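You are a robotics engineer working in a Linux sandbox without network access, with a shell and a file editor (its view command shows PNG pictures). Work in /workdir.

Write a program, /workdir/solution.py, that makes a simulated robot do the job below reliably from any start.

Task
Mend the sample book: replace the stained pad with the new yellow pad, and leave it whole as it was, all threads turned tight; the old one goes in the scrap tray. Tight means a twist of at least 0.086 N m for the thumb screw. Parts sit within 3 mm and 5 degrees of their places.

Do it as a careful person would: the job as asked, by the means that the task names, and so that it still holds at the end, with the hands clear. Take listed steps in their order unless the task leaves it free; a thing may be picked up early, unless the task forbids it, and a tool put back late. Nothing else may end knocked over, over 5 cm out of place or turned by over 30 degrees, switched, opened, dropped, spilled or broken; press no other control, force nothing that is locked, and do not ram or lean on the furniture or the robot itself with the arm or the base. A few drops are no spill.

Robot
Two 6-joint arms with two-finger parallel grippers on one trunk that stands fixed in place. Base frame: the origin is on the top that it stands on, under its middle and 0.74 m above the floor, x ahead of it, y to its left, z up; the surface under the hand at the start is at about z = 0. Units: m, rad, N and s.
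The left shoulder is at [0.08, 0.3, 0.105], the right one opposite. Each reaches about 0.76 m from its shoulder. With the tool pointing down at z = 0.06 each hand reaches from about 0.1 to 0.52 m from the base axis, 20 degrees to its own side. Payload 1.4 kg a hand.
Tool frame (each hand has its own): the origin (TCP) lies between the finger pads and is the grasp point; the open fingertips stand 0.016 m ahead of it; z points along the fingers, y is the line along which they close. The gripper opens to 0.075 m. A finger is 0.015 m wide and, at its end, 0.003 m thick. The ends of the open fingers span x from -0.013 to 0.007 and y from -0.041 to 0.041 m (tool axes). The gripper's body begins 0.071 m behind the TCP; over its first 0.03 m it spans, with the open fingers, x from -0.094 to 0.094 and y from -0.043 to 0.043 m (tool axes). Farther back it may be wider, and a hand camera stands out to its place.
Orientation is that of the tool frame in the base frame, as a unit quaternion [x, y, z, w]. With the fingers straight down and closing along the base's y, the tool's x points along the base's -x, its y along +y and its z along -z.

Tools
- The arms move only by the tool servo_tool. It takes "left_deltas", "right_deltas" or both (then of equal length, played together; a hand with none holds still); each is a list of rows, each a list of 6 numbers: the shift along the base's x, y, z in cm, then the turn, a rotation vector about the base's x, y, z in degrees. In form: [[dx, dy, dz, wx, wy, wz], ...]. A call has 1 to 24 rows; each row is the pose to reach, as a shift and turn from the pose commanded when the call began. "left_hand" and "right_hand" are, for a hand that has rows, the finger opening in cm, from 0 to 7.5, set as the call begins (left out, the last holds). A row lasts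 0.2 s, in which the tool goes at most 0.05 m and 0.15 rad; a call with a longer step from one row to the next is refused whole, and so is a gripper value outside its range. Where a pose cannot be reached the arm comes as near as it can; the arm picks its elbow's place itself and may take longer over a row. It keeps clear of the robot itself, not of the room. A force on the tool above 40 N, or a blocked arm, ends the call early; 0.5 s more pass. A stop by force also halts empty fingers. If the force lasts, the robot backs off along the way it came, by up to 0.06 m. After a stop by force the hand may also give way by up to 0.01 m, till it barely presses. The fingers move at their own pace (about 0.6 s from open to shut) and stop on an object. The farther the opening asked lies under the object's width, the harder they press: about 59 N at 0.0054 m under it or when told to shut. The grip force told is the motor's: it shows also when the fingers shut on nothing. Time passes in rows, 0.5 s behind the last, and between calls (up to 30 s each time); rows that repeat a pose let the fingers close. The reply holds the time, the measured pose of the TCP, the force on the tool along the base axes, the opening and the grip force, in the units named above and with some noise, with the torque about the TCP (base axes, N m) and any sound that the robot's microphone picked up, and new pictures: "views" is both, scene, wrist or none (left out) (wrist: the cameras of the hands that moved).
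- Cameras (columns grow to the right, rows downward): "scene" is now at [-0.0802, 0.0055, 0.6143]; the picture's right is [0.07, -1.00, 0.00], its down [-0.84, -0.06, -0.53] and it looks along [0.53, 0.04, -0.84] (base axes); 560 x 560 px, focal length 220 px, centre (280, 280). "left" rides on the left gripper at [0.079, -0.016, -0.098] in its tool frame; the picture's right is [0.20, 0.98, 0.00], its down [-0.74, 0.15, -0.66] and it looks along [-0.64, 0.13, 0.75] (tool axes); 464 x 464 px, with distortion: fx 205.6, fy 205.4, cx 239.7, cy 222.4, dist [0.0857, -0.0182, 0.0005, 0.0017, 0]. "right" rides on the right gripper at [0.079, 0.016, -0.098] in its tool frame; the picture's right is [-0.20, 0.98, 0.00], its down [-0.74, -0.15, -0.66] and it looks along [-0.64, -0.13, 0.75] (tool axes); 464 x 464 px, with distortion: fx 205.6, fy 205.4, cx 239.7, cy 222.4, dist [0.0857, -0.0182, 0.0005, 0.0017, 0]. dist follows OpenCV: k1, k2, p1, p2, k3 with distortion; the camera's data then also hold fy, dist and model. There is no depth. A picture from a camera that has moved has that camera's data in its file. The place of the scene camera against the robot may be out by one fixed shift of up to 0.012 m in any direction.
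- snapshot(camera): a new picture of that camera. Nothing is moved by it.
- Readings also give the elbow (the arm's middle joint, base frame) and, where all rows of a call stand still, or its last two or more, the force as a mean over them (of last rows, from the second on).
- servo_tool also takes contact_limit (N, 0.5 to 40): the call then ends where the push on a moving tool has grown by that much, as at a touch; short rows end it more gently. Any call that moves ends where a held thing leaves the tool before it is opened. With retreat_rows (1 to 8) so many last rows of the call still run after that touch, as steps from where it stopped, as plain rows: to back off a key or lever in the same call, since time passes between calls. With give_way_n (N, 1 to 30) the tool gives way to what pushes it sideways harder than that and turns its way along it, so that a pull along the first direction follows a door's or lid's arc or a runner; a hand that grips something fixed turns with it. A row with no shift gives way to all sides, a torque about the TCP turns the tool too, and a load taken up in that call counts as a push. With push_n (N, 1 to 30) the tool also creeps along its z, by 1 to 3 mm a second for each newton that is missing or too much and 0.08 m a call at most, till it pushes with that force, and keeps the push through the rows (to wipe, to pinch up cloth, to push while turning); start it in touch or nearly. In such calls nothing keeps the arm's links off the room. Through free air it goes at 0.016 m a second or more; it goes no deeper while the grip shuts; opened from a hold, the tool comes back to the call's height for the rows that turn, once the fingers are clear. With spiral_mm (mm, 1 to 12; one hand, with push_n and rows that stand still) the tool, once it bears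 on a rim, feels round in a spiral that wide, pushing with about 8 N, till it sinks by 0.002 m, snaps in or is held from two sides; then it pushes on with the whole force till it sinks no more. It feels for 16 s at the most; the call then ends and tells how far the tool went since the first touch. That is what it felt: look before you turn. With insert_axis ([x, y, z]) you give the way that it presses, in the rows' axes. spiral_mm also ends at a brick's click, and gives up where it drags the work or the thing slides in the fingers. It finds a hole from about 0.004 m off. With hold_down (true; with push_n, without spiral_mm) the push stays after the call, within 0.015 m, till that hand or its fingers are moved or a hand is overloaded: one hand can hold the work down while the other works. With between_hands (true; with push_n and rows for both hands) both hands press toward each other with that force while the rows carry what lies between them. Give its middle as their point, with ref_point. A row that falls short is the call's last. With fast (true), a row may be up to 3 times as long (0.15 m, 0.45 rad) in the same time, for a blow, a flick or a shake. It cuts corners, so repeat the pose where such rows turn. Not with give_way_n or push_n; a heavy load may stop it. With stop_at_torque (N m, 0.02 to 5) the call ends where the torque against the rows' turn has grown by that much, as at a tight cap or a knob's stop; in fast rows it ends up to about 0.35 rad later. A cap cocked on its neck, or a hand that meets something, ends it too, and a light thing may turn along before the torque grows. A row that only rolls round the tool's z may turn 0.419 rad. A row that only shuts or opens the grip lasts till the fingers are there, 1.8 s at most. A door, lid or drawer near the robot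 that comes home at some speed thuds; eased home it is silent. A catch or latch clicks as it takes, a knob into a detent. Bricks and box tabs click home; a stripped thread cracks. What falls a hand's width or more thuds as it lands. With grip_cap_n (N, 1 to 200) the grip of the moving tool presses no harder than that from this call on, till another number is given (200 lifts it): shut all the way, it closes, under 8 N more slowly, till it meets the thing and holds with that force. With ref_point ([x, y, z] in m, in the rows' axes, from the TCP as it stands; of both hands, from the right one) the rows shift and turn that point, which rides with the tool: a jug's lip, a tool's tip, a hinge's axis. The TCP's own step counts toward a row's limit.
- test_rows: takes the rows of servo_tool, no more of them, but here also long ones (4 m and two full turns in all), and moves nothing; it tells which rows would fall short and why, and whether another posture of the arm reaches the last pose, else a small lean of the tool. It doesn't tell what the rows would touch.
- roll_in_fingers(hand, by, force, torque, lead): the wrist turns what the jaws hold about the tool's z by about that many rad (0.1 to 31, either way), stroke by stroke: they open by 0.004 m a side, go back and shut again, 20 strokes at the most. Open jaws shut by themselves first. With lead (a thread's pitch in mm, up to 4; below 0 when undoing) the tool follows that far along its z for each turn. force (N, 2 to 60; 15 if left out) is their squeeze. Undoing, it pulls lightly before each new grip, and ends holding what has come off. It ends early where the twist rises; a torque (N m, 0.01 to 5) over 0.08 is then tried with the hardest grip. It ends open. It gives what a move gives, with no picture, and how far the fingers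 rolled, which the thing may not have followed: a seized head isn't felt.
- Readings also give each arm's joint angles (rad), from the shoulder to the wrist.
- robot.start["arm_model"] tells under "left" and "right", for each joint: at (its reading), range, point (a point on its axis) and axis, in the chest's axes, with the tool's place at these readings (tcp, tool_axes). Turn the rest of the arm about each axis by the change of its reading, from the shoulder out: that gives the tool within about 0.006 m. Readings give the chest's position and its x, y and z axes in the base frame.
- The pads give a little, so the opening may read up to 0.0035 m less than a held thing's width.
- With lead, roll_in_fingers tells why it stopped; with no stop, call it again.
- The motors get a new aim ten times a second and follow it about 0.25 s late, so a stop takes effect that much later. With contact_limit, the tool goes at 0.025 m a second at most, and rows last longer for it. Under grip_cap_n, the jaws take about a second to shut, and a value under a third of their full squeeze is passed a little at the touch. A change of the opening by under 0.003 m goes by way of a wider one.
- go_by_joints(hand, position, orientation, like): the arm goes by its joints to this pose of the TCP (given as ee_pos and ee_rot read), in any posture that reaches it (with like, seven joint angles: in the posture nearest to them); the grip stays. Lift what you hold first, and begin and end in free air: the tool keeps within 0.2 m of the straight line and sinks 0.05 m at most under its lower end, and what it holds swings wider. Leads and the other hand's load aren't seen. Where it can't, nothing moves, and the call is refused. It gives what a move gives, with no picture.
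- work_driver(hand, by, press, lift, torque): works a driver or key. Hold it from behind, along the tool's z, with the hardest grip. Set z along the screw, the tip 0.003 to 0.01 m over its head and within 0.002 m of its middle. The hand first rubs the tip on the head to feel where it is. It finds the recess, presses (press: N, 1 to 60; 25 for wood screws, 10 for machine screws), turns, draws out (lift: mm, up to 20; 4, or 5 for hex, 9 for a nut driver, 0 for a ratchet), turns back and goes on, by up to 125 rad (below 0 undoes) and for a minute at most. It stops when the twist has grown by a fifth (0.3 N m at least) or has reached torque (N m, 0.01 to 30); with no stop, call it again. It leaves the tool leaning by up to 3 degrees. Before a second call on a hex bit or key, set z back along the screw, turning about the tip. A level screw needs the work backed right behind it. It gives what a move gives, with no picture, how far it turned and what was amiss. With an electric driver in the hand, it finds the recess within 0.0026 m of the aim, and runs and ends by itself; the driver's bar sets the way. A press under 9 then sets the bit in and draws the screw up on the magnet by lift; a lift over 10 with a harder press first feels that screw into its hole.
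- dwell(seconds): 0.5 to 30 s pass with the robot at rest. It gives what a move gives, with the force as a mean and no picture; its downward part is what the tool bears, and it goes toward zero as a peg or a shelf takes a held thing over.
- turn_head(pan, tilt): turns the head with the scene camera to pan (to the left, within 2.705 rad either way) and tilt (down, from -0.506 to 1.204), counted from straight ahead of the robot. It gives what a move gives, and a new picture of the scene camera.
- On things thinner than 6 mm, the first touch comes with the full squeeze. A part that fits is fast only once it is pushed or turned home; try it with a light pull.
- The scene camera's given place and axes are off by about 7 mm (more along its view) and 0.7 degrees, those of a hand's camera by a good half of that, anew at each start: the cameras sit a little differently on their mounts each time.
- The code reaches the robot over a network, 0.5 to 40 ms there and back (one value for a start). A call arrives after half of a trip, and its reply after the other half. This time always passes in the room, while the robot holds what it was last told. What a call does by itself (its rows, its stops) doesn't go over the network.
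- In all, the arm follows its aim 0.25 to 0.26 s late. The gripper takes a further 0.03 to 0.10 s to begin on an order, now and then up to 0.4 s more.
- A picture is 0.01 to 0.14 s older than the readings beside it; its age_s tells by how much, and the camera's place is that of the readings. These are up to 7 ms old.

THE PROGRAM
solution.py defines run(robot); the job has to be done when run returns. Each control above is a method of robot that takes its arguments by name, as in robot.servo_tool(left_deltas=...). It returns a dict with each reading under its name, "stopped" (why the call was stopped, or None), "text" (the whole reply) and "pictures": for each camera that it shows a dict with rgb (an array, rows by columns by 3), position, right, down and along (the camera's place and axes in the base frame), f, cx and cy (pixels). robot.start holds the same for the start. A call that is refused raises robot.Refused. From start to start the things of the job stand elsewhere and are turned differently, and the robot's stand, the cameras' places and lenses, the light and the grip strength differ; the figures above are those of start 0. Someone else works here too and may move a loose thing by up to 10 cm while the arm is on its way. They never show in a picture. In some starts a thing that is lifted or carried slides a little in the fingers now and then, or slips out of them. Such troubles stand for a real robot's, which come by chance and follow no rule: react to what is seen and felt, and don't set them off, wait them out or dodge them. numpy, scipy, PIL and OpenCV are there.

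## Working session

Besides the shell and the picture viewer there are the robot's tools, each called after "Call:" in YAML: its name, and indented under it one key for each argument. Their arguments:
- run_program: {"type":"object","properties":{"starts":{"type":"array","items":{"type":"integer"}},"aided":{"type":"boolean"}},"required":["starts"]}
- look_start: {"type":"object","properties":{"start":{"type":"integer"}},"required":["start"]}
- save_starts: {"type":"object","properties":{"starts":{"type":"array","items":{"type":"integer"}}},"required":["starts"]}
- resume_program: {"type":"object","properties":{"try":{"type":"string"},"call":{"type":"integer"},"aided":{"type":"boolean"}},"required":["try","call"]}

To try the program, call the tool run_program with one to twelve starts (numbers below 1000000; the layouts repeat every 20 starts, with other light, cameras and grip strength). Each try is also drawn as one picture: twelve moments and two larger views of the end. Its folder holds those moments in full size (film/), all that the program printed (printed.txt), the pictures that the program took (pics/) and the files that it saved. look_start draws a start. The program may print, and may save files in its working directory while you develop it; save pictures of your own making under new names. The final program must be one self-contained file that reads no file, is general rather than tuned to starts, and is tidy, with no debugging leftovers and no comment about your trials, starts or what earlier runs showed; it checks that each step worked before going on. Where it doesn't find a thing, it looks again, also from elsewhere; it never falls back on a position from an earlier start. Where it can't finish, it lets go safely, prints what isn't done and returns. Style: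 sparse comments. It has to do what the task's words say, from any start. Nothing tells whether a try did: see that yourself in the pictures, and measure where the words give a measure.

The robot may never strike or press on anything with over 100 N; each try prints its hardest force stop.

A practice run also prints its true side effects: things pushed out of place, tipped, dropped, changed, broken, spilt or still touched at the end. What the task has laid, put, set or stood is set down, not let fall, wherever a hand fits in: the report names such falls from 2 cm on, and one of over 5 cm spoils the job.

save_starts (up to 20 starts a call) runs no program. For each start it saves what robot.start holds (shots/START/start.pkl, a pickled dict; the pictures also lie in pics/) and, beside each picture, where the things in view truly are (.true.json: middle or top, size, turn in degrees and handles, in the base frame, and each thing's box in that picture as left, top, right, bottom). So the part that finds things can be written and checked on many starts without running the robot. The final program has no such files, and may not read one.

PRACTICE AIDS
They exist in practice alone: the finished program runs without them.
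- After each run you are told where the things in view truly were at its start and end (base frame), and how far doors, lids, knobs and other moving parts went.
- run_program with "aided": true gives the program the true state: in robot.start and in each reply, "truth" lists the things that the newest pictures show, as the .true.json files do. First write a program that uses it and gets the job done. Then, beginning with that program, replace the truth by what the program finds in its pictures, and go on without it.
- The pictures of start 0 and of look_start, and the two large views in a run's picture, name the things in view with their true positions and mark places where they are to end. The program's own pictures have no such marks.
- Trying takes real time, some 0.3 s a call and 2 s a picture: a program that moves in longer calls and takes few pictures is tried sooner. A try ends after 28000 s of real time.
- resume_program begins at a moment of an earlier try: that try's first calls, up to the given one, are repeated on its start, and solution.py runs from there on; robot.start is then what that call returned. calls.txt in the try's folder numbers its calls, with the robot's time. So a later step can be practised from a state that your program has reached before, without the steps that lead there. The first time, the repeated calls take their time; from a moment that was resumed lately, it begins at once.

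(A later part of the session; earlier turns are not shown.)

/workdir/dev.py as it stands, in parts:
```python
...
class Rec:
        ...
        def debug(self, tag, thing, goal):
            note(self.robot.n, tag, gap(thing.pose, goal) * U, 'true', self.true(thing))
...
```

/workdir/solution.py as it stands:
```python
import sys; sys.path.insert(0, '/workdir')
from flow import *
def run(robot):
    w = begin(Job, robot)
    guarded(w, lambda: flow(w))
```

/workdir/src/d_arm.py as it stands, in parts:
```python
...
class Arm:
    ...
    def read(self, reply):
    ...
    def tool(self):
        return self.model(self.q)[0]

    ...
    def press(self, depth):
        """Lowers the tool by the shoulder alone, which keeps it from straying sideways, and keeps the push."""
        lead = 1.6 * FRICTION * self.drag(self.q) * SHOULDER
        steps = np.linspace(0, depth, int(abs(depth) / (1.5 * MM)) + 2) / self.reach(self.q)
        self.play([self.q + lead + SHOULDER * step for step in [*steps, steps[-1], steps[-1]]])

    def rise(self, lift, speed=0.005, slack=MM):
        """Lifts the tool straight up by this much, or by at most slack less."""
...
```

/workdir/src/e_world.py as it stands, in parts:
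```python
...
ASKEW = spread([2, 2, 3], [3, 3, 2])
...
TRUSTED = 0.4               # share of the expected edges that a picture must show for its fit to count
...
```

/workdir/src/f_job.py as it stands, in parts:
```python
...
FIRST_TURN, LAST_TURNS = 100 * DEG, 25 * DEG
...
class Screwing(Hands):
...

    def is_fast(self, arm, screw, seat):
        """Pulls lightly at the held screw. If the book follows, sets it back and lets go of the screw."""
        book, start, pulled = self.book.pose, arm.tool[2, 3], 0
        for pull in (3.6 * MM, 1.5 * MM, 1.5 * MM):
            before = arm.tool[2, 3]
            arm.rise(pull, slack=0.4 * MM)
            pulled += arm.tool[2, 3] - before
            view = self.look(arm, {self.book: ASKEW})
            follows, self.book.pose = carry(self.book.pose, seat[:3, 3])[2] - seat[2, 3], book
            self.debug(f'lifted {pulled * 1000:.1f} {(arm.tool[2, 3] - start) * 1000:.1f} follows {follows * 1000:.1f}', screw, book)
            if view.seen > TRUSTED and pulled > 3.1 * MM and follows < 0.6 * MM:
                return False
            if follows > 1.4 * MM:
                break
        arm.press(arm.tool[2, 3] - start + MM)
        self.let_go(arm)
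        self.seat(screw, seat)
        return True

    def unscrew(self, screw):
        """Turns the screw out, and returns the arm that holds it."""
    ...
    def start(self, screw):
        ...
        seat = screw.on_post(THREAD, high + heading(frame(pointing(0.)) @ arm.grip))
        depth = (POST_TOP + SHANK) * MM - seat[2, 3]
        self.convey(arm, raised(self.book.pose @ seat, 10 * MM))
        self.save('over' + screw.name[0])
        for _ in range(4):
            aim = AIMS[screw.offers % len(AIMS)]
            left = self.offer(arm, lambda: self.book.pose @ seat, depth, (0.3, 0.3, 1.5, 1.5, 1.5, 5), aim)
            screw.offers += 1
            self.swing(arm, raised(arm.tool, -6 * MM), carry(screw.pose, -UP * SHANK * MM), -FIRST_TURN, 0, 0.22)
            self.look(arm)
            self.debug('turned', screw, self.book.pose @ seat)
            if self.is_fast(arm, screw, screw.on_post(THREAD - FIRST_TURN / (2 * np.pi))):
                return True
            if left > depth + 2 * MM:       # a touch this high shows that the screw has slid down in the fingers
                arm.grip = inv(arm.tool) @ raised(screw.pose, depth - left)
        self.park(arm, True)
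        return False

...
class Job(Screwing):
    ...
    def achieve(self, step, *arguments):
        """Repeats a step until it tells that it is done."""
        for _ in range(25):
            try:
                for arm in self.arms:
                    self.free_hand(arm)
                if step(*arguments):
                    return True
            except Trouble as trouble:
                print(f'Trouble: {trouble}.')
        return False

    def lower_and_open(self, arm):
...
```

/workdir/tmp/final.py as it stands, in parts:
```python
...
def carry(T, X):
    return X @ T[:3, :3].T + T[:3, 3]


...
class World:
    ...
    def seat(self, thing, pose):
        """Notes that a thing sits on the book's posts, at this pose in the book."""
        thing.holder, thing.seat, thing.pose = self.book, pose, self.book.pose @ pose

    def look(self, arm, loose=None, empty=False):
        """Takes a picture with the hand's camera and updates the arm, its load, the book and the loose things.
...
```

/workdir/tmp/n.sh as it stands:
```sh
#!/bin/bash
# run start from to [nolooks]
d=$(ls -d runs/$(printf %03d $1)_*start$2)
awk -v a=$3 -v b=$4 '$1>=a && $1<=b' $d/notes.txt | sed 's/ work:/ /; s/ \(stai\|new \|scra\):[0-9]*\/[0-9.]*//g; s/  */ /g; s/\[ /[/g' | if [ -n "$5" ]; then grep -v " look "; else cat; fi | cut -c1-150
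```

```bash
cd /workdir; python - <<'EOF'
p='src/f_job.py'; s=open(p).read()
a=s.index('    def is_fast'); b=s.index('        arm.press(arm.tool[2, 3] - start + MM)')
s=s[:a]+'''    def is_fast(self, arm, screw, seat):
        """Pulls lightly at the held screw. If the book follows, sets it back and lets go of the screw."""
        def lift_of_book():
            view = self.look(arm, {self.book: ASKEW})
            lift, self.book.pose = carry(self.book.pose, seat[:3, 3])[2] - seat[2, 3], book
            return lift if view.seen > TRUSTED else np.nan

        book, start, pulled = self.book.pose, arm.tool[2, 3], 0
        level = np.clip(np.nan_to_num(lift_of_book()), -0.5 * MM, MM)
        for pull in (3.6 * MM, 1.5 * MM, 1.5 * MM):
            before = arm.tool[2, 3]
            arm.rise(pull, slack=0.4 * MM)
            pulled += arm.tool[2, 3] - before
            follows = lift_of_book() - level
            self.debug(f'lifted {pulled * 1000:.1f} {level * 1000:.1f} follows {follows * 1000:.1f}', screw, book)
            if pulled > 3.1 * MM and follows < 0.17 * pulled:
                return False
            if follows > 1.6 * MM:
                break
'''+s[b:]
s=s.replace('''-FIRST_TURN, 0, 0.22)
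            self.look(arm)
            self.debug('turned', screw, self.book.pose @ seat)
''','''-FIRST_TURN, 0, 0.22)
            self.look(arm)
            self.debug('turned', screw, self.book.pose @ seat)
''')
open(p,'w').write(s)
EOF
grep -n "CHECKPOINT" runs/027_start36/notes.txt | head -12; tmp/n.sh 27 36 345 440 x
```

```text
1:0 CHECKPOINT board t=0
6:8 CHECKPOINT begunr t=12
11:17 CHECKPOINT begun t=28
43:140 CHECKPOINT parkedl t=224
73:245 CHECKPOINT parkedr t=416
90:276 CHECKPOINT cover t=474
111:323 CHECKPOINT old t=553
126:345 CHECKPOINT overn t=594
161:438 CHECKPOINT stacked t=682
176:463 CHECKPOINT overc t=721
185:479 CHECKPOINT covered t=738
198:510 CHECKPOINT overl t=781
345 CHECKPOINT overn t=594
382 above [0.32 0.04 16.54 1.18 1.17 0.08] true ([2, 1, 54], 1.0, 2)
383 pressed [0.04 0.37 11.34 1.76 1.61 0.07] true ([1, 1, 51], 1.0, 1)
384 down [0.31 0.89 12.51 0.2 1.57 0.28] true ([1, 1, 51], 1.0, 1)
405 above [0.09 0.71 16.28 0.59 0.52 -0.05] true ([1, 1, 54], 0.0, 1)
406 pressed [-0.14 0.93 11.48 1.2 0.97 -0.08] true ([1, 1, 50], 0.0, 1)
407 down [-0.01 1.54 12.48 0.08 0.93 0. ] true ([1, 1, 50], 0.0, 1)
415 above [0.23 -1.14 14.56 -0.12 -0.14 0.01] true ([1, -1, 53], 0.0, 0)
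416 pressed [0.46 -1.25 10.86 0.23 0.14 0.06] true ([1, -1, 50], 0.0, 0)
417 down [0.25 -1.11 12.05 -0. 0.04 0.06] true ([1, -1, 50], 0.0, 0)
429 above [-0.23 -0.07 14.05 -0.16 -0.17 0.01] true ([1, 0, 52], 0.0, 0)
430 pressed [-1.2 1.23 1.42 1.21 0.87 -0.01] true ([0, 1, 40], 0.0, 1)
432 down [-0.91 0.78 0.46 0.06 0. -0.01] true ([0, 0, 39], 0.0, 0)
438 stacked 0.80 [-0.8 0.93 0.4 -0.05 -0.46 0.02] true ([0, 0, 39], 0.0, 0)
438 CHECKPOINT stacked t=682
```

```bash
cd /workdir; tmp/n.sh 27 25 180 380 x; echo; grep -n "CHECKPOINT" runs/027_start25/notes.txt | tail -8; tmp/n.sh 27 25 655 870 x
```

```text
207 lifted 4.8 4.6 follows -0.3 [15.41 -55.52 55.83 -0.5 -0.62 0.12] true ([15, -56, 58], 152.0, 1)
211 TROUBLE Trouble('the right thumb screw slipped out of the fingers')
222 HUNT right thumb screw [63.2 -48.72 22.81] tilt 90 head -61 ev 1437/1701 true ([63, -49, 23], 121.0, 90)
228 book [-1.05 -0.67 0.37 0.2 0.4 0.02] true ([-1, -1, 29], 0.0, 0)
271 picked up, slant -54 skew -0.00 [61.84 -46.26 22.81 37.17 88.05 -58.69] true ([64, -49, 23], 119.0, 90)
293 HUNT right thumb screw [68.15 -131.35 20.03] tilt 52 head -58 ev 1317/1628 true ([68, -132, 20], 130.0, 49)
299 book [-0.83 -0.6 0.57 0.36 0.22 0.19] true ([-1, -1, 29], 0.0, 0)
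322 picked up, slant -16 skew -0.00 [66.4 -129.47 18.49 34.97 39.48 -30.73] true ([68, -132, 20], 130.0, 49)
368 above [0.13 -0.06 12.44 0.67 -0.16 -0.8 ] true ([110, -26, 37], -50.0, 5)
369 pressed [0.09 -0.4 2.32 0.15 0.55 -0.83] true ([110, -25, 27], -50.0, 4)
371 down [-0.26 0.01 2.6 0.33 0.25 -0.07] true ([110, -25, 27], -49.0, 4)
376 shows 0.70 579/707 [0. 0. 0. 0. 0. 0.] true ([110, -25, 27], -49.0, 0)
376 parked [0.21 -0.67 0.04 0.12 0.23 0.03] true ([110, -25, 27], -49.0, 0)
376 CHECKPOINT parkedr t=618

181:516 CHECKPOINT overc t=842
191:534 CHECKPOINT covered t=860
203:557 CHECKPOINT overl t=896
215:579 CHECKPOINT inl t=917
246:655 CHECKPOINT tightl t=1056
304:849 CHECKPOINT overr t=1362
317:882 CHECKPOINT inr t=1393
348:956 CHECKPOINT tightr t=1530
655 tight [15.39 54.86 46.94 0.09 -0.08 0. ] true ([15, 55, 49], 108.0, 0)
655 CHECKPOINT tightl t=1056
659 book [0.27 0.72 0.11 0.13 -0.2 -0.11] true ([0, 0, 29], 0.0, 0)
662 bore -55 None [0.18 0.64 -0. 0. -0. -0.08] true ([0, 0, 29], 0.0, 0)
679 gripped [108.35 -25.71 24. 0. 0. 0. ] true ([110, -25, 27], -49.0, 0)
683 TROUBLE Trouble('the right thumb screw slipped out of the fingers')
693 HUNT right thumb screw [116. -62.57 22.81] tilt 90 head 133 ev 1245/1555 true ([116, -62, 23], -43.0, 90)
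699 book [0.59 0.65 0.06 0.18 -0.61 -0.04] true ([0, 0, 29], 0.0, 0)
722 picked up, slant -58 skew -0.00 [117.04 -64.51 22.81 -92.61 79.38 121.39] true ([117, -62, 23], -44.0, 90)
747 HUNT right thumb screw [71.69 -133.39 20.03] tilt 52 head -91 ev 1440/1754 true ([72, -134, 20], 34.0, 48)
753 book [0.74 0.68 -0.1 0.24 -0.66 -0.07] true ([0, 0, 29], 0.0, 0)
784 picked up, slant -16 skew 0.00 [70.69 -129.91 18.49 46.44 29.17 -60.95] true ([71, -134, 20], 34.0, 49)
810 above [0.22 0.07 12.71 0.36 -0.06 -0.28] true ([109, -24, 41], 236.0, 5)
811 pressed [-0.34 -1.39 -2.06 -0.7 0.94 -0.35] true ([109, -25, 27], 235.0, 4)
812 down [-0.04 -1.11 -1.33 -0.64 0.8 -0.34] true ([109, -25, 27], 235.0, 4)
818 shows 0.50 644/756 [0. 0. 0. 0. 0. 0.] true ([109, -25, 27], 235.0, 0)
818 parked [-0.61 -0.61 -0.36 0.07 -0.55 0.03] true ([109, -25, 27], 235.0, 0)
826 bore -55 [-0.45 0.32 0. ] [0.11 0.37 -0. 0. -0. -0.33] true ([0, 0, 29], 0.0, 0)
841 gripped [107.68 -25.63 24. 0. -0. -0.07] true ([109, -25, 27], 235.0, 0)
849 CHECKPOINT overr t=1362
866 above [0.84 -0.54 7.79 0.21 0.22 -0.45] true ([15, -55, 61], 261.0, 1)
867 pressed [0.37 -0.17 -0.31 1.27 1.48 -0.54] true ([15, -55, 54], 262.0, 1)
868 down [0.28 0.08 0.3 1.18 1.4 -0.62] true ([15, -55, 54], 262.0, 1)
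870 turned [-0.15 -0.78 0.08 1.5 -0.47 -99.52] true ([15, -56, 53], 163.0, 0)
```

```bash
cd /workdir; python - <<'EOF'
p='src/f_job.py'; s=open(p).read()
s=s.replace('''            except Trouble as trouble:
                print(f'Trouble: {trouble}.')
        return False
''','''            except (Trouble, ValueError) as trouble:
                print(f'Trouble: {trouble}.')
        return False
''')
open(p,'w').write(s)
EOF
python build.py solution.py; python -c "import ast;ast.parse(open('/workdir/solution.py').read())"; python -m pyflakes solution.py 2>&1 | head; grep -n "^import\|^from\|open(" solution.py
```

```text
1801 lines []
python3.13: No module named pyflakes
6:from itertools import product
8:import cv2
9:import numpy as np
10:from scipy.linalg import block_diag
11:from scipy.optimize import linprog
12:from scipy.spatial import ConvexHull
13:from scipy.spatial.transform import Rotation
1771:    def lower_and_open(self, arm):
```

Call:
run_program:
  starts: [100,101,103,104,105,107,109,111,113,115,116,118]
  aided: false

```text
start 100: the program ran to its end; ended at 1112 s after 709 calls; force stops 0; side effects: none; picture: runs/028_start100/film.png
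truly, at the start (base frame, m): blue pad middle [0.332, 0.023, 0.02], turned -90.0 degrees; green pad middle [0.332, 0.023, 0.029], turned -90.0 degrees; yellow pad middle [0.272, 0.248, 0.025], turned -90.0 degrees; titled cover middle [0.332, 0.023, 0.045], turned -90.0 degrees; thumb screw middle [0.347, 0.078, 0.049], turned -90.0 degrees; thumb screw middle [0.347, -0.032, 0.049], turned -90.0 degrees; stained pad middle [0.332, 0.023, 0.038], turned -90.0 degrees; scrap tray top [0.277, -0.202, 0.016], turned -90.0 degrees; scrap tray middle [0.277, -0.202, 0.023], turned -90.0 degrees; leaflet middle [0.635, 0.119, 0.133], turned -92.0 degrees; grey work board middle [0.357, 0.023, 0.012], turned -90.0 degrees; back cover middle [0.332, 0.023, 0.029], turned -90.0 degrees; blue paste cloth middle [0.282, -0.62, 0.027], its own corners [[0.344, -0.62, 0.015], [0.302, -0.696, 0.006], [0.351, -0.654, 0.006], [0.242, -0.529, 0.001]], 20% lying open; rag tray middle [0.387, -0.632, 0.007], turned -90.0 degrees; yellow duster middle [0.514, -0.643, 0.024], its own corners [[0.421, -0.615, 0.007], [0.455, -0.665, 0.006], [0.565, -0.721, 0.006], [0.52, -0.542, 0.016]], 25% lying open
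truly, at the end (base frame, m): blue pad middle [0.332, 0.024, 0.02], turned -91.0 degrees; green pad middle [0.332, 0.024, 0.029], turned -91.0 degrees; yellow pad middle [0.331, 0.024, 0.038], turned -91.0 degrees; titled cover middle [0.331, 0.024, 0.045], turned -91.0 degrees; thumb screw middle [0.347, 0.078, 0.049], turned 14.0 degrees; thumb screw middle [0.347, -0.032, 0.049], turned -13.0 degrees; stained pad middle [0.279, -0.203, 0.021], turned -91.0 degrees; scrap tray top [0.277, -0.202, 0.016], turned -90.0 degrees; scrap tray middle [0.277, -0.202, 0.023], turned -90.0 degrees; blue paste cloth middle [0.282, -0.62, 0.027], its own corners [[0.344, -0.62, 0.015], [0.302, -0.696, 0.006], [0.351, -0.654, 0.006], [0.242, -0.529, 0.001]], 20% lying open; rag tray middle [0.387, -0.632, 0.007], turned -90.0 degrees; back cover middle [0.332, 0.023, 0.029], turned -90.0 degrees; grey work board middle [0.357, 0.023, 0.012], turned -90.0 degrees; yellow duster middle [0.514, -0.643, 0.024], its own corners [[0.421, -0.615, 0.007], [0.455, -0.665, 0.006], [0.565, -0.721, 0.006], [0.52, -0.542, 0.016]], 25% lying open; leaflet middle [0.635, 0.119, 0.133], turned -92.0 degrees
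The sample book is mended.

start 101: the program ran to its end; ended at 1302 s after 868 calls; force stops 0; side effects: none; picture: runs/028_start101/film.png
truly, at the start (base frame, m): blue pad middle [0.332, 0.023, 0.02], turned -90.0 degrees; green pad middle [0.332, 0.023, 0.029], turned -90.0 degrees; yellow pad middle [0.272, 0.248, 0.025], turned -90.0 degrees; titled cover middle [0.332, 0.023, 0.045], turned -90.0 degrees; thumb screw middle [0.347, 0.078, 0.049], turned -90.0 degrees; thumb screw middle [0.347, -0.032, 0.049], turned -90.0 degrees; stained pad middle [0.332, 0.023, 0.038], turned -90.0 degrees; scrap tray top [0.277, -0.202, 0.016], turned -90.0 degrees; scrap tray middle [0.277, -0.202, 0.023], turned -90.0 degrees; grey work board middle [0.357, 0.023, 0.012], turned -90.0 degrees; back cover middle [0.332, 0.023, 0.029], turned -90.0 degrees; leaflet middle [0.634, 0.02, 0.133], turned -87.0 degrees; blue paste cloth middle [0.282, -0.62, 0.027], its own corners [[0.344, -0.62, 0.015], [0.302, -0.696, 0.006], [0.351, -0.654, 0.006], [0.242, -0.529, 0.001]], 20% lying open; rag tray middle [0.387, -0.632, 0.007], turned -90.0 degrees; yellow duster middle [0.514, -0.643, 0.024], its own corners [[0.421, -0.615, 0.007], [0.455, -0.665, 0.006], [0.565, -0.721, 0.006], [0.52, -0.542, 0.016]], 25% lying open
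truly, at the end (base frame, m): blue pad middle [0.332, 0.023, 0.02], turned -90.0 degrees; green pad middle [0.333, 0.023, 0.029], turned -90.0 degrees; yellow pad middle [0.332, 0.023, 0.038], turned -90.0 degrees; titled cover middle [0.332, 0.023, 0.045], turned -90.0 degrees; thumb screw middle [0.348, 0.078, 0.049], turned -16.0 degrees; thumb screw middle [0.347, -0.032, 0.049], turned -2.0 degrees; stained pad middle [0.28, -0.203, 0.021], turned -90.0 degrees; scrap tray top [0.277, -0.202, 0.016], turned -90.0 degrees; scrap tray middle [0.277, -0.202, 0.023], turned -90.0 degrees; blue paste cloth middle [0.282, -0.62, 0.027], its own corners [[0.344, -0.62, 0.015], [0.302, -0.696, 0.006], [0.351, -0.654, 0.006], [0.242, -0.529, 0.001]], 20% lying open; rag tray middle [0.387, -0.632, 0.007], turned -90.0 degrees; back cover middle [0.332, 0.023, 0.029], turned -90.0 degrees; grey work board middle [0.357, 0.023, 0.012], turned -90.0 degrees; yellow duster middle [0.514, -0.643, 0.024], its own corners [[0.421, -0.615, 0.007], [0.455, -0.665, 0.006], [0.565, -0.721, 0.006], [0.52, -0.542, 0.016]], 25% lying open
The sample book is mended.

start 103: the program ran to its end; ended at 1083 s after 684 calls; force stops 0; side effects: none; picture: runs/028_start103/film.png
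truly, at the start (base frame, m): blue pad middle [0.332, -0.027, 0.02], turned -90.0 degrees; green pad middle [0.332, -0.027, 0.029], turned -90.0 degrees; yellow pad middle [0.272, 0.198, 0.025], turned -90.0 degrees; titled cover middle [0.332, -0.027, 0.045], turned -90.0 degrees; thumb screw middle [0.347, 0.028, 0.049], turned -90.0 degrees; thumb screw middle [0.347, -0.082, 0.049], turned -90.0 degrees; stained pad middle [0.332, -0.027, 0.038], turned -90.0 degrees; scrap tray top [0.277, -0.252, 0.016], turned -90.0 degrees; scrap tray middle [0.277, -0.252, 0.023], turned -90.0 degrees; grey work board middle [0.357, -0.027, 0.012], turned -90.0 degrees; back cover middle [0.332, -0.027, 0.029], turned -90.0 degrees; leaflet middle [0.648, -0.024, 0.133], turned -90.0 degrees; blue paste cloth middle [0.282, -0.67, 0.027], its own corners [[0.344, -0.67, 0.015], [0.302, -0.746, 0.006], [0.351, -0.704, 0.006], [0.242, -0.579, 0.001]], 20% lying open; rag tray middle [0.387, -0.682, 0.007], turned -90.0 degrees; yellow duster middle [0.514, -0.693, 0.024], its own corners [[0.421, -0.665, 0.007], [0.455, -0.715, 0.006], [0.565, -0.771, 0.006], [0.52, -0.592, 0.016]], 25% lying open
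truly, at the end (base frame, m): blue pad middle [0.333, -0.028, 0.02], turned -91.0 degrees; green pad middle [0.333, -0.028, 0.029], turned -91.0 degrees; yellow pad middle [0.332, -0.027, 0.038], turned -91.0 degrees; titled cover middle [0.332, -0.027, 0.045], turned -91.0 degrees; thumb screw middle [0.347, 0.028, 0.049], turned 4.0 degrees; thumb screw middle [0.347, -0.082, 0.049], turned 8.0 degrees; stained pad middle [0.278, -0.252, 0.021], turned -90.0 degrees; scrap tray top [0.277, -0.252, 0.016], turned -90.0 degrees; scrap tray middle [0.277, -0.252, 0.023], turned -90.0 degrees; blue paste cloth middle [0.282, -0.67, 0.027], its own corners [[0.344, -0.67, 0.015], [0.302, -0.746, 0.006], [0.351, -0.704, 0.006], [0.242, -0.579, 0.001]], 20% lying open; back cover middle [0.332, -0.027, 0.029], turned -90.0 degrees; grey work board middle [0.357, -0.027, 0.012], turned -90.0 degrees; rag tray middle [0.387, -0.682, 0.007], turned -90.0 degrees; yellow duster middle [0.514, -0.693, 0.024], its own corners [[0.421, -0.665, 0.007], [0.455, -0.715, 0.006], [0.565, -0.771, 0.006], [0.52, -0.592, 0.016]], 25% lying open
The sample book is mended.

start 104: the program ran to its end; ended at 1046 s after 643 calls; force stops 0; side effects: none; picture: runs/028_start104/film.png
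truly, at the start (base frame, m): blue pad middle [0.332, 0.073, 0.02], turned -90.0 degrees; green pad middle [0.332, 0.073, 0.029], turned -90.0 degrees; yellow pad middle [0.272, 0.298, 0.025], turned -90.0 degrees; titled cover middle [0.332, 0.073, 0.045], turned -90.0 degrees; thumb screw middle [0.347, 0.128, 0.049], turned -90.0 degrees; thumb screw middle [0.347, 0.018, 0.049], turned -90.0 degrees; stained pad middle [0.332, 0.073, 0.038], turned -90.0 degrees; scrap tray top [0.277, -0.152, 0.016], turned -90.0 degrees; scrap tray middle [0.277, -0.152, 0.023], turned -90.0 degrees; grey work board middle [0.357, 0.073, 0.012], turned -90.0 degrees; back cover middle [0.332, 0.073, 0.029], turned -90.0 degrees; rag tray middle [0.387, -0.582, 0.007], turned -90.0 degrees; blue paste cloth middle [0.282, -0.57, 0.027], its own corners [[0.344, -0.57, 0.015], [0.302, -0.646, 0.006], [0.351, -0.604, 0.006], [0.242, -0.479, 0.001]], 20% lying open; leaflet middle [0.641, 0.073, 0.133], turned -90.0 degrees; yellow duster middle [0.514, -0.593, 0.024], its own corners [[0.421, -0.565, 0.007], [0.455, -0.615, 0.006], [0.565, -0.671, 0.006], [0.52, -0.492, 0.016]], 25% lying open
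truly, at the end (base frame, m): blue pad middle [0.333, 0.074, 0.02], turned -90.0 degrees; green pad middle [0.333, 0.074, 0.029], turned -90.0 degrees; yellow pad middle [0.333, 0.074, 0.038], turned -90.0 degrees; titled cover middle [0.332, 0.074, 0.045], turned -90.0 degrees; thumb screw middle [0.348, 0.128, 0.049], turned -2.0 degrees; thumb screw middle [0.347, 0.018, 0.049], turned -3.0 degrees; stained pad middle [0.279, -0.152, 0.021], turned -90.0 degrees; scrap tray top [0.277, -0.152, 0.016], turned -90.0 degrees; scrap tray middle [0.277, -0.152, 0.023], turned -90.0 degrees; blue paste cloth middle [0.282, -0.57, 0.027], its own corners [[0.344, -0.57, 0.015], [0.302, -0.646, 0.006], [0.351, -0.604, 0.006], [0.242, -0.479, 0.001]], 20% lying open; rag tray middle [0.387, -0.582, 0.007], turned -90.0 degrees; back cover middle [0.332, 0.073, 0.029], turned -90.0 degrees; grey work board middle [0.357, 0.073, 0.012], turned -90.0 degrees; yellow duster middle [0.514, -0.593, 0.024], its own corners [[0.421, -0.565, 0.007], [0.455, -0.615, 0.006], [0.565, -0.671, 0.006], [0.52, -0.492, 0.016]], 25% lying open
The sample book is mended.

start 105: the program ran to its end; ended at 1071 s after 674 calls; force stops 0; side effects: none; picture: runs/028_start105/film.png
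truly, at the start (base frame, m): blue pad middle [0.282, 0.123, 0.02], turned -90.0 degrees; green pad middle [0.282, 0.123, 0.029], turned -90.0 degrees; yellow pad middle [0.222, 0.348, 0.025], turned -90.0 degrees; titled cover middle [0.282, 0.123, 0.045], turned -90.0 degrees; thumb screw middle [0.297, 0.178, 0.049], turned -90.0 degrees; thumb screw middle [0.297, 0.068, 0.049], turned -90.0 degrees; stained pad middle [0.282, 0.123, 0.038], turned -90.0 degrees; scrap tray top [0.227, -0.102, 0.016], turned -90.0 degrees; grey work board middle [0.307, 0.123, 0.012], turned -90.0 degrees; back cover middle [0.282, 0.123, 0.029], turned -90.0 degrees; leaflet middle [0.592, 0.131, 0.133], turned -92.0 degrees; rag tray middle [0.337, -0.532, 0.007], turned -90.0 degrees; scrap tray middle [0.227, -0.102, 0.023], turned -90.0 degrees; yellow duster middle [0.464, -0.543, 0.024], its own corners [[0.371, -0.515, 0.007], [0.405, -0.565, 0.006], [0.515, -0.621, 0.006], [0.47, -0.442, 0.016]], 25% lying open
truly, at the end (base frame, m): blue pad middle [0.282, 0.123, 0.02], turned -90.0 degrees; green pad middle [0.282, 0.123, 0.029], turned -90.0 degrees; yellow pad middle [0.282, 0.123, 0.038], turned -90.0 degrees; titled cover middle [0.282, 0.123, 0.045], turned -90.0 degrees; thumb screw middle [0.297, 0.178, 0.049], turned 13.0 degrees; thumb screw middle [0.297, 0.068, 0.049], turned 16.0 degrees; stained pad middle [0.228, -0.101, 0.021], turned -90.0 degrees; scrap tray top [0.227, -0.102, 0.016], turned -90.0 degrees; blue paste cloth middle [0.232, -0.52, 0.027], its own corners [[0.294, -0.52, 0.015], [0.252, -0.596, 0.006], [0.301, -0.554, 0.006], [0.192, -0.429, 0.001]], 20% lying open; rag tray middle [0.337, -0.532, 0.007], turned -90.0 degrees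; back cover middle [0.282, 0.123, 0.029], turned -90.0 degrees; grey work board middle [0.307, 0.123, 0.012], turned -90.0 degrees; scrap tray middle [0.227, -0.102, 0.023], turned -90.0 degrees; yellow duster middle [0.464, -0.543, 0.024], its own corners [[0.371, -0.515, 0.007], [0.405, -0.565, 0.006], [0.515, -0.621, 0.006], [0.47, -0.442, 0.016]], 25% lying open; leaflet middle [0.592, 0.131, 0.133], turned -92.0 degrees
The sample book is mended.

start 107: the program ran to its end; ended at 1074 s after 657 calls; force stops 0; side effects: none; picture: runs/028_start107/film.png
truly, at the start (base frame, m): blue pad middle [0.332, 0.123, 0.02], turned -90.0 degrees; green pad middle [0.332, 0.123, 0.029], turned -90.0 degrees; yellow pad middle [0.272, 0.348, 0.025], turned -90.0 degrees; titled cover middle [0.332, 0.123, 0.045], turned -90.0 degrees; thumb screw middle [0.347, 0.178, 0.049], turned -90.0 degrees; thumb screw middle [0.347, 0.068, 0.049], turned -90.0 degrees; stained pad middle [0.332, 0.123, 0.038], turned -90.0 degrees; scrap tray top [0.277, -0.102, 0.016], turned -90.0 degrees; grey work board middle [0.357, 0.123, 0.012], turned -90.0 degrees; back cover middle [0.332, 0.123, 0.029], turned -90.0 degrees; scrap tray middle [0.277, -0.102, 0.023], turned -90.0 degrees; rag tray middle [0.387, -0.532, 0.007], turned -90.0 degrees; blue paste cloth middle [0.282, -0.52, 0.027], its own corners [[0.344, -0.52, 0.015], [0.302, -0.596, 0.006], [0.351, -0.554, 0.006], [0.242, -0.429, 0.001]], 20% lying open; leaflet middle [0.637, 0.117, 0.133], turned -93.0 degrees; yellow duster middle [0.514, -0.543, 0.024], its own corners [[0.421, -0.515, 0.007], [0.455, -0.565, 0.006], [0.565, -0.621, 0.006], [0.52, -0.442, 0.016]], 25% lying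 open
truly, at the end (base frame, m): blue pad middle [0.332, 0.123, 0.02], turned -90.0 degrees; green pad middle [0.332, 0.123, 0.029], turned -90.0 degrees; yellow pad middle [0.332, 0.124, 0.038], turned -90.0 degrees; titled cover middle [0.332, 0.124, 0.045], turned -90.0 degrees; thumb screw middle [0.347, 0.178, 0.049], turned 17.0 degrees; thumb screw middle [0.347, 0.068, 0.049], turned 12.0 degrees; stained pad middle [0.278, -0.101, 0.021], turned -90.0 degrees; scrap tray top [0.277, -0.102, 0.016], turned -90.0 degrees; blue paste cloth middle [0.282, -0.52, 0.027], its own corners [[0.344, -0.52, 0.015], [0.302, -0.596, 0.006], [0.351, -0.554, 0.006], [0.242, -0.429, 0.001]], 20% lying open; rag tray middle [0.387, -0.532, 0.007], turned -90.0 degrees; back cover middle [0.332, 0.123, 0.029], turned -90.0 degrees; scrap tray middle [0.277, -0.102, 0.023], turned -90.0 degrees; grey work board middle [0.357, 0.123, 0.012], turned -90.0 degrees; yellow duster middle [0.514, -0.543, 0.024], its own corners [[0.421, -0.515, 0.007], [0.455, -0.565, 0.006], [0.565, -0.621, 0.006], [0.52, -0.442, 0.016]], 25% lying open; leaflet middle [0.637, 0.117, 0.133], turned -93.0 degrees
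Trouble: the stained pad slipped out of the fingers.
The sample book is mended.

start 109: the program ran to its end; ended at 1065 s after 669 calls; force stops 0; side effects: none; picture: runs/028_start109/film.png
truly, at the start (base frame, m): blue pad middle [0.332, 0.073, 0.02], turned -90.0 degrees; green pad middle [0.332, 0.073, 0.029], turned -90.0 degrees; yellow pad middle [0.272, 0.298, 0.025], turned -90.0 degrees; titled cover middle [0.332, 0.073, 0.045], turned -90.0 degrees; thumb screw middle [0.347, 0.128, 0.049], turned -90.0 degrees; thumb screw middle [0.347, 0.018, 0.049], turned -90.0 degrees; stained pad middle [0.332, 0.073, 0.038], turned -90.0 degrees; scrap tray top [0.277, -0.152, 0.016], turned -90.0 degrees; scrap tray middle [0.277, -0.152, 0.023], turned -90.0 degrees; grey work board middle [0.357, 0.073, 0.012], turned -90.0 degrees; back cover middle [0.332, 0.073, 0.029], turned -90.0 degrees; rag tray middle [0.387, -0.582, 0.007], turned -90.0 degrees; blue paste cloth middle [0.282, -0.57, 0.027], its own corners [[0.344, -0.57, 0.015], [0.302, -0.646, 0.006], [0.351, -0.604, 0.006], [0.242, -0.479, 0.001]], 20% lying open; yellow duster middle [0.514, -0.593, 0.024], its own corners [[0.421, -0.565, 0.007], [0.455, -0.615, 0.006], [0.565, -0.671, 0.006], [0.52, -0.492, 0.016]], 25% lying open; leaflet middle [0.635, 0.018, 0.133], turned -93.0 degrees
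truly, at the end (base frame, m): blue pad middle [0.332, 0.073, 0.02], turned -90.0 degrees; green pad middle [0.332, 0.073, 0.029], turned -90.0 degrees; yellow pad middle [0.332, 0.073, 0.038], turned -90.0 degrees; titled cover middle [0.333, 0.074, 0.045], turned -90.0 degrees; thumb screw middle [0.348, 0.128, 0.049], turned 8.0 degrees; thumb screw middle [0.347, 0.018, 0.049], turned 3.0 degrees; stained pad middle [0.277, -0.152, 0.021], turned -90.0 degrees; scrap tray top [0.277, -0.152, 0.016], turned -90.0 degrees; scrap tray middle [0.277, -0.152, 0.023], turned -90.0 degrees; blue paste cloth middle [0.282, -0.57, 0.027], its own corners [[0.344, -0.57, 0.015], [0.302, -0.646, 0.006], [0.351, -0.604, 0.006], [0.242, -0.479, 0.001]], 20% lying open; rag tray middle [0.387, -0.582, 0.007], turned -90.0 degrees; back cover middle [0.332, 0.073, 0.029], turned -90.0 degrees; grey work board middle [0.357, 0.073, 0.012], turned -90.0 degrees; yellow duster middle [0.514, -0.593, 0.024], its own corners [[0.421, -0.565, 0.007], [0.455, -0.615, 0.006], [0.565, -0.671, 0.006], [0.52, -0.492, 0.016]], 25% lying open
The sample book is mended.

start 111: the program ran to its end; ended at 1104 s after 684 calls; force stops 0; side effects: none; picture: runs/028_start111/film.png
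truly, at the start (base frame, m): blue pad middle [0.282, 0.123, 0.02], turned -90.0 degrees; green pad middle [0.282, 0.123, 0.029], turned -90.0 degrees; yellow pad middle [0.222, 0.348, 0.025], turned -90.0 degrees; titled cover middle [0.282, 0.123, 0.045], turned -90.0 degrees; thumb screw middle [0.297, 0.178, 0.049], turned -90.0 degrees; thumb screw middle [0.297, 0.068, 0.049], turned -90.0 degrees; stained pad middle [0.282, 0.123, 0.038], turned -90.0 degrees; scrap tray top [0.227, -0.102, 0.016], turned -90.0 degrees; grey work board middle [0.307, 0.123, 0.012], turned -90.0 degrees; back cover middle [0.282, 0.123, 0.029], turned -90.0 degrees; rag tray middle [0.337, -0.532, 0.007], turned -90.0 degrees; yellow duster middle [0.464, -0.543, 0.024], its own corners [[0.371, -0.515, 0.007], [0.405, -0.565, 0.006], [0.515, -0.621, 0.006], [0.47, -0.442, 0.016]], 25% lying open; scrap tray middle [0.227, -0.102, 0.023], turned -90.0 degrees; blue paste cloth middle [0.232, -0.52, 0.027], its own corners [[0.294, -0.52, 0.015], [0.252, -0.596, 0.006], [0.301, -0.554, 0.006], [0.192, -0.429, 0.001]], 20% lying open; leaflet middle [0.591, 0.016, 0.133], turned -91.0 degrees
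truly, at the end (base frame, m): blue pad middle [0.282, 0.122, 0.02], turned -90.0 degrees; green pad middle [0.282, 0.123, 0.029], turned -90.0 degrees; yellow pad middle [0.282, 0.123, 0.038], turned -90.0 degrees; titled cover middle [0.282, 0.124, 0.045], turned -90.0 degrees; thumb screw middle [0.297, 0.178, 0.049], turned 17.0 degrees; thumb screw middle [0.297, 0.068, 0.049], turned 14.0 degrees; stained pad middle [0.228, -0.101, 0.021], turned -90.0 degrees; scrap tray top [0.227, -0.102, 0.016], turned -90.0 degrees; blue paste cloth middle [0.232, -0.52, 0.027], its own corners [[0.294, -0.52, 0.015], [0.252, -0.596, 0.006], [0.301, -0.554, 0.006], [0.192, -0.429, 0.001]], 20% lying open; rag tray middle [0.337, -0.532, 0.007], turned -90.0 degrees; back cover middle [0.282, 0.123, 0.029], turned -90.0 degrees; grey work board middle [0.307, 0.123, 0.012], turned -90.0 degrees; scrap tray middle [0.227, -0.102, 0.023], turned -90.0 degrees; yellow duster middle [0.464, -0.543, 0.024], its own corners [[0.371, -0.515, 0.007], [0.405, -0.565, 0.006], [0.515, -0.621, 0.006], [0.47, -0.442, 0.016]], 25% lying open
The sample book is mended.

start 113: the program ran to its end; ended at 1073 s after 651 calls; force stops 0; side effects: none; picture: runs/028_start113/film.png
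truly, at the start (base frame, m): blue pad middle [0.332, -0.027, 0.02], turned -90.0 degrees; green pad middle [0.332, -0.027, 0.029], turned -90.0 degrees; yellow pad middle [0.272, 0.198, 0.025], turned -90.0 degrees; titled cover middle [0.332, -0.027, 0.045], turned -90.0 degrees; thumb screw middle [0.347, 0.028, 0.049], turned -90.0 degrees; thumb screw middle [0.347, -0.082, 0.049], turned -90.0 degrees; stained pad middle [0.332, -0.027, 0.038], turned -90.0 degrees; scrap tray top [0.277, -0.252, 0.016], turned -90.0 degrees; scrap tray middle [0.277, -0.252, 0.023], turned -90.0 degrees; grey work board middle [0.357, -0.027, 0.012], turned -90.0 degrees; back cover middle [0.332, -0.027, 0.029], turned -90.0 degrees; leaflet middle [0.636, -0.038, 0.133], turned -93.0 degrees; blue paste cloth middle [0.282, -0.67, 0.027], its own corners [[0.344, -0.67, 0.015], [0.302, -0.746, 0.006], [0.351, -0.704, 0.006], [0.242, -0.579, 0.001]], 20% lying open; rag tray middle [0.387, -0.682, 0.007], turned -90.0 degrees; yellow duster middle [0.514, -0.693, 0.024], its own corners [[0.421, -0.665, 0.007], [0.455, -0.715, 0.006], [0.565, -0.771, 0.006], [0.52, -0.592, 0.016]], 25% lying open
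truly, at the end (base frame, m): blue pad middle [0.332, -0.027, 0.02], turned -90.0 degrees; green pad middle [0.333, -0.027, 0.029], turned -90.0 degrees; yellow pad middle [0.332, -0.027, 0.038], turned -90.0 degrees; titled cover middle [0.333, -0.027, 0.045], turned -91.0 degrees; thumb screw middle [0.347, 0.027, 0.049], turned 18.0 degrees; thumb screw middle [0.347, -0.083, 0.049], turned 2.0 degrees; stained pad middle [0.277, -0.252, 0.021], turned -91.0 degrees; scrap tray top [0.277, -0.252, 0.016], turned -90.0 degrees; scrap tray middle [0.277, -0.252, 0.023], turned -90.0 degrees; back cover middle [0.332, -0.027, 0.029], turned -90.0 degrees; blue paste cloth middle [0.282, -0.67, 0.027], its own corners [[0.344, -0.67, 0.015], [0.302, -0.746, 0.006], [0.351, -0.704, 0.006], [0.242, -0.579, 0.001]], 20% lying open; grey work board middle [0.357, -0.027, 0.012], turned -90.0 degrees; rag tray middle [0.387, -0.682, 0.007], turned -90.0 degrees; yellow duster middle [0.514, -0.693, 0.024], its own corners [[0.421, -0.665, 0.007], [0.455, -0.715, 0.006], [0.565, -0.771, 0.006], [0.52, -0.592, 0.016]], 25% lying open
The sample book is mended.

start 115: the program ran to its end; ended at 1091 s after 681 calls; force stops 0; side effects: none; picture: runs/028_start115/film.png
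truly, at the start (base frame, m): blue pad middle [0.282, 0.023, 0.02], turned -90.0 degrees; green pad middle [0.282, 0.023, 0.029], turned -90.0 degrees; yellow pad middle [0.222, 0.248, 0.025], turned -90.0 degrees; titled cover middle [0.282, 0.023, 0.045], turned -90.0 degrees; thumb screw middle [0.297, 0.078, 0.049], turned -90.0 degrees; thumb screw middle [0.297, -0.032, 0.049], turned -90.0 degrees; stained pad middle [0.282, 0.023, 0.038], turned -90.0 degrees; scrap tray top [0.227, -0.202, 0.016], turned -90.0 degrees; scrap tray middle [0.227, -0.202, 0.023], turned -90.0 degrees; grey work board middle [0.307, 0.023, 0.012], turned -90.0 degrees; back cover middle [0.282, 0.023, 0.029], turned -90.0 degrees; leaflet middle [0.581, 0.028, 0.133], turned -93.0 degrees; rag tray middle [0.337, -0.632, 0.007], turned -90.0 degrees; yellow duster middle [0.464, -0.643, 0.024], its own corners [[0.371, -0.615, 0.007], [0.405, -0.665, 0.006], [0.515, -0.721, 0.006], [0.47, -0.542, 0.016]], 25% lying open; blue paste cloth middle [0.232, -0.62, 0.027], its own corners [[0.294, -0.62, 0.015], [0.252, -0.696, 0.006], [0.301, -0.654, 0.006], [0.192, -0.529, 0.001]], 20% lying open
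truly, at the end (base frame, m): blue pad middle [0.282, 0.023, 0.02], turned -90.0 degrees; green pad middle [0.282, 0.023, 0.029], turned -90.0 degrees; yellow pad middle [0.282, 0.024, 0.038], turned -90.0 degrees; titled cover middle [0.283, 0.024, 0.045], turned -90.0 degrees; thumb screw middle [0.297, 0.078, 0.049], turned 14.0 degrees; thumb screw middle [0.297, -0.032, 0.049], turned 7.0 degrees; stained pad middle [0.228, -0.202, 0.021], turned -91.0 degrees; scrap tray top [0.227, -0.202, 0.016], turned -90.0 degrees; scrap tray middle [0.227, -0.202, 0.023], turned -90.0 degrees; blue paste cloth middle [0.232, -0.62, 0.027], its own corners [[0.294, -0.62, 0.015], [0.252, -0.696, 0.006], [0.301, -0.654, 0.006], [0.192, -0.529, 0.001]], 20% lying open; rag tray middle [0.337, -0.632, 0.007], turned -90.0 degrees; back cover middle [0.282, 0.023, 0.029], turned -90.0 degrees; grey work board middle [0.307, 0.023, 0.012], turned -90.0 degrees; yellow duster middle [0.464, -0.643, 0.024], its own corners [[0.371, -0.615, 0.007], [0.405, -0.665, 0.006], [0.515, -0.721, 0.006], [0.47, -0.542, 0.016]], 25% lying open; leaflet middle [0.581, 0.028, 0.133], turned -93.0 degrees
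The sample book is mended.

start 116: the program ran to its end; ended at 1137 s after 695 calls; force stops 0; side effects: none; picture: runs/028_start116/film.png
truly, at the start (base frame, m): blue pad middle [0.332, -0.027, 0.02], turned -90.0 degrees; green pad middle [0.332, -0.027, 0.029], turned -90.0 degrees; yellow pad middle [0.272, 0.198, 0.025], turned -90.0 degrees; titled cover middle [0.332, -0.027, 0.045], turned -90.0 degrees; thumb screw middle [0.347, 0.028, 0.049], turned -90.0 degrees; thumb screw middle [0.347, -0.082, 0.049], turned -90.0 degrees; stained pad middle [0.332, -0.027, 0.038], turned -90.0 degrees; scrap tray top [0.277, -0.252, 0.016], turned -90.0 degrees; scrap tray middle [0.277, -0.252, 0.023], turned -90.0 degrees; grey work board middle [0.357, -0.027, 0.012], turned -90.0 degrees; back cover middle [0.332, -0.027, 0.029], turned -90.0 degrees; leaflet middle [0.638, -0.052, 0.133], turned -93.0 degrees; blue paste cloth middle [0.282, -0.67, 0.027], its own corners [[0.344, -0.67, 0.015], [0.302, -0.746, 0.006], [0.351, -0.704, 0.006], [0.242, -0.579, 0.001]], 20% lying open; rag tray middle [0.387, -0.682, 0.007], turned -90.0 degrees; yellow duster middle [0.514, -0.693, 0.024], its own corners [[0.421, -0.665, 0.007], [0.455, -0.715, 0.006], [0.565, -0.771, 0.006], [0.52, -0.592, 0.016]], 25% lying open
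truly, at the end (base frame, m): blue pad middle [0.332, -0.027, 0.02], turned -91.0 degrees; green pad middle [0.333, -0.027, 0.029], turned -91.0 degrees; yellow pad middle [0.332, -0.027, 0.038], turned -90.0 degrees; titled cover middle [0.333, -0.027, 0.045], turned -91.0 degrees; thumb screw middle [0.347, 0.027, 0.049], turned 18.0 degrees; thumb screw middle [0.347, -0.083, 0.049], turned 12.0 degrees; stained pad middle [0.276, -0.251, 0.021], turned -91.0 degrees; scrap tray top [0.277, -0.252, 0.016], turned -90.0 degrees; scrap tray middle [0.277, -0.252, 0.023], turned -90.0 degrees; blue paste cloth middle [0.282, -0.67, 0.027], its own corners [[0.344, -0.67, 0.015], [0.302, -0.746, 0.006], [0.351, -0.704, 0.006], [0.242, -0.579, 0.001]], 20% lying open; back cover middle [0.332, -0.027, 0.029], turned -90.0 degrees; rag tray middle [0.387, -0.682, 0.007], turned -90.0 degrees; grey work board middle [0.357, -0.027, 0.012], turned -90.0 degrees; yellow duster middle [0.514, -0.693, 0.024], its own corners [[0.421, -0.665, 0.007], [0.455, -0.715, 0.006], [0.565, -0.771, 0.006], [0.52, -0.592, 0.016]], 25% lying open
Trouble: the scrap tray is not in its place.
The sample book is mended.

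start 118: the program ran to its end; ended at 1026 s after 653 calls; force stops 0; side effects: none; picture: runs/028_start118/film.png
truly, at the start (base frame, m): blue pad middle [0.282, 0.123, 0.02], turned -90.0 degrees; green pad middle [0.282, 0.123, 0.029], turned -90.0 degrees; yellow pad middle [0.222, 0.348, 0.025], turned -90.0 degrees; titled cover middle [0.282, 0.123, 0.045], turned -90.0 degrees; thumb screw middle [0.297, 0.178, 0.049], turned -90.0 degrees; thumb screw middle [0.297, 0.068, 0.049], turned -90.0 degrees; stained pad middle [0.282, 0.123, 0.038], turned -90.0 degrees; scrap tray top [0.227, -0.102, 0.016], turned -90.0 degrees; grey work board middle [0.307, 0.123, 0.012], turned -90.0 degrees; back cover middle [0.282, 0.123, 0.029], turned -90.0 degrees; rag tray middle [0.337, -0.532, 0.007], turned -90.0 degrees; yellow duster middle [0.464, -0.543, 0.024], its own corners [[0.371, -0.515, 0.007], [0.405, -0.565, 0.006], [0.515, -0.621, 0.006], [0.47, -0.442, 0.016]], 25% lying open; scrap tray middle [0.227, -0.102, 0.023], turned -90.0 degrees; blue paste cloth middle [0.232, -0.52, 0.027], its own corners [[0.294, -0.52, 0.015], [0.252, -0.596, 0.006], [0.301, -0.554, 0.006], [0.192, -0.429, 0.001]], 20% lying open; leaflet middle [0.579, 0.049, 0.133], turned -91.0 degrees
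truly, at the end (base frame, m): blue pad middle [0.282, 0.123, 0.02], turned -90.0 degrees; green pad middle [0.282, 0.123, 0.029], turned -90.0 degrees; yellow pad middle [0.282, 0.123, 0.038], turned -90.0 degrees; titled cover middle [0.282, 0.123, 0.045], turned -90.0 degrees; thumb screw middle [0.297, 0.178, 0.049], turned 2.0 degrees; thumb screw middle [0.296, 0.068, 0.049], turned 7.0 degrees; stained pad middle [0.228, -0.101, 0.021], turned -90.0 degrees; scrap tray top [0.227, -0.102, 0.016], turned -90.0 degrees; blue paste cloth middle [0.232, -0.52, 0.027], its own corners [[0.294, -0.52, 0.015], [0.252, -0.596, 0.006], [0.301, -0.554, 0.006], [0.192, -0.429, 0.001]], 20% lying open; rag tray middle [0.337, -0.532, 0.007], turned -90.0 degrees; back cover middle [0.282, 0.123, 0.029], turned -90.0 degrees; grey work board middle [0.307, 0.123, 0.012], turned -90.0 degrees; scrap tray middle [0.227, -0.102, 0.023], turned -90.0 degrees; yellow duster middle [0.464, -0.543, 0.024], its own corners [[0.371, -0.515, 0.007], [0.405, -0.565, 0.006], [0.515, -0.621, 0.006], [0.47, -0.442, 0.016]], 25% lying open; leaflet middle [0.579, 0.049, 0.133], turned -91.0 degrees
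The sample book is mended.
```

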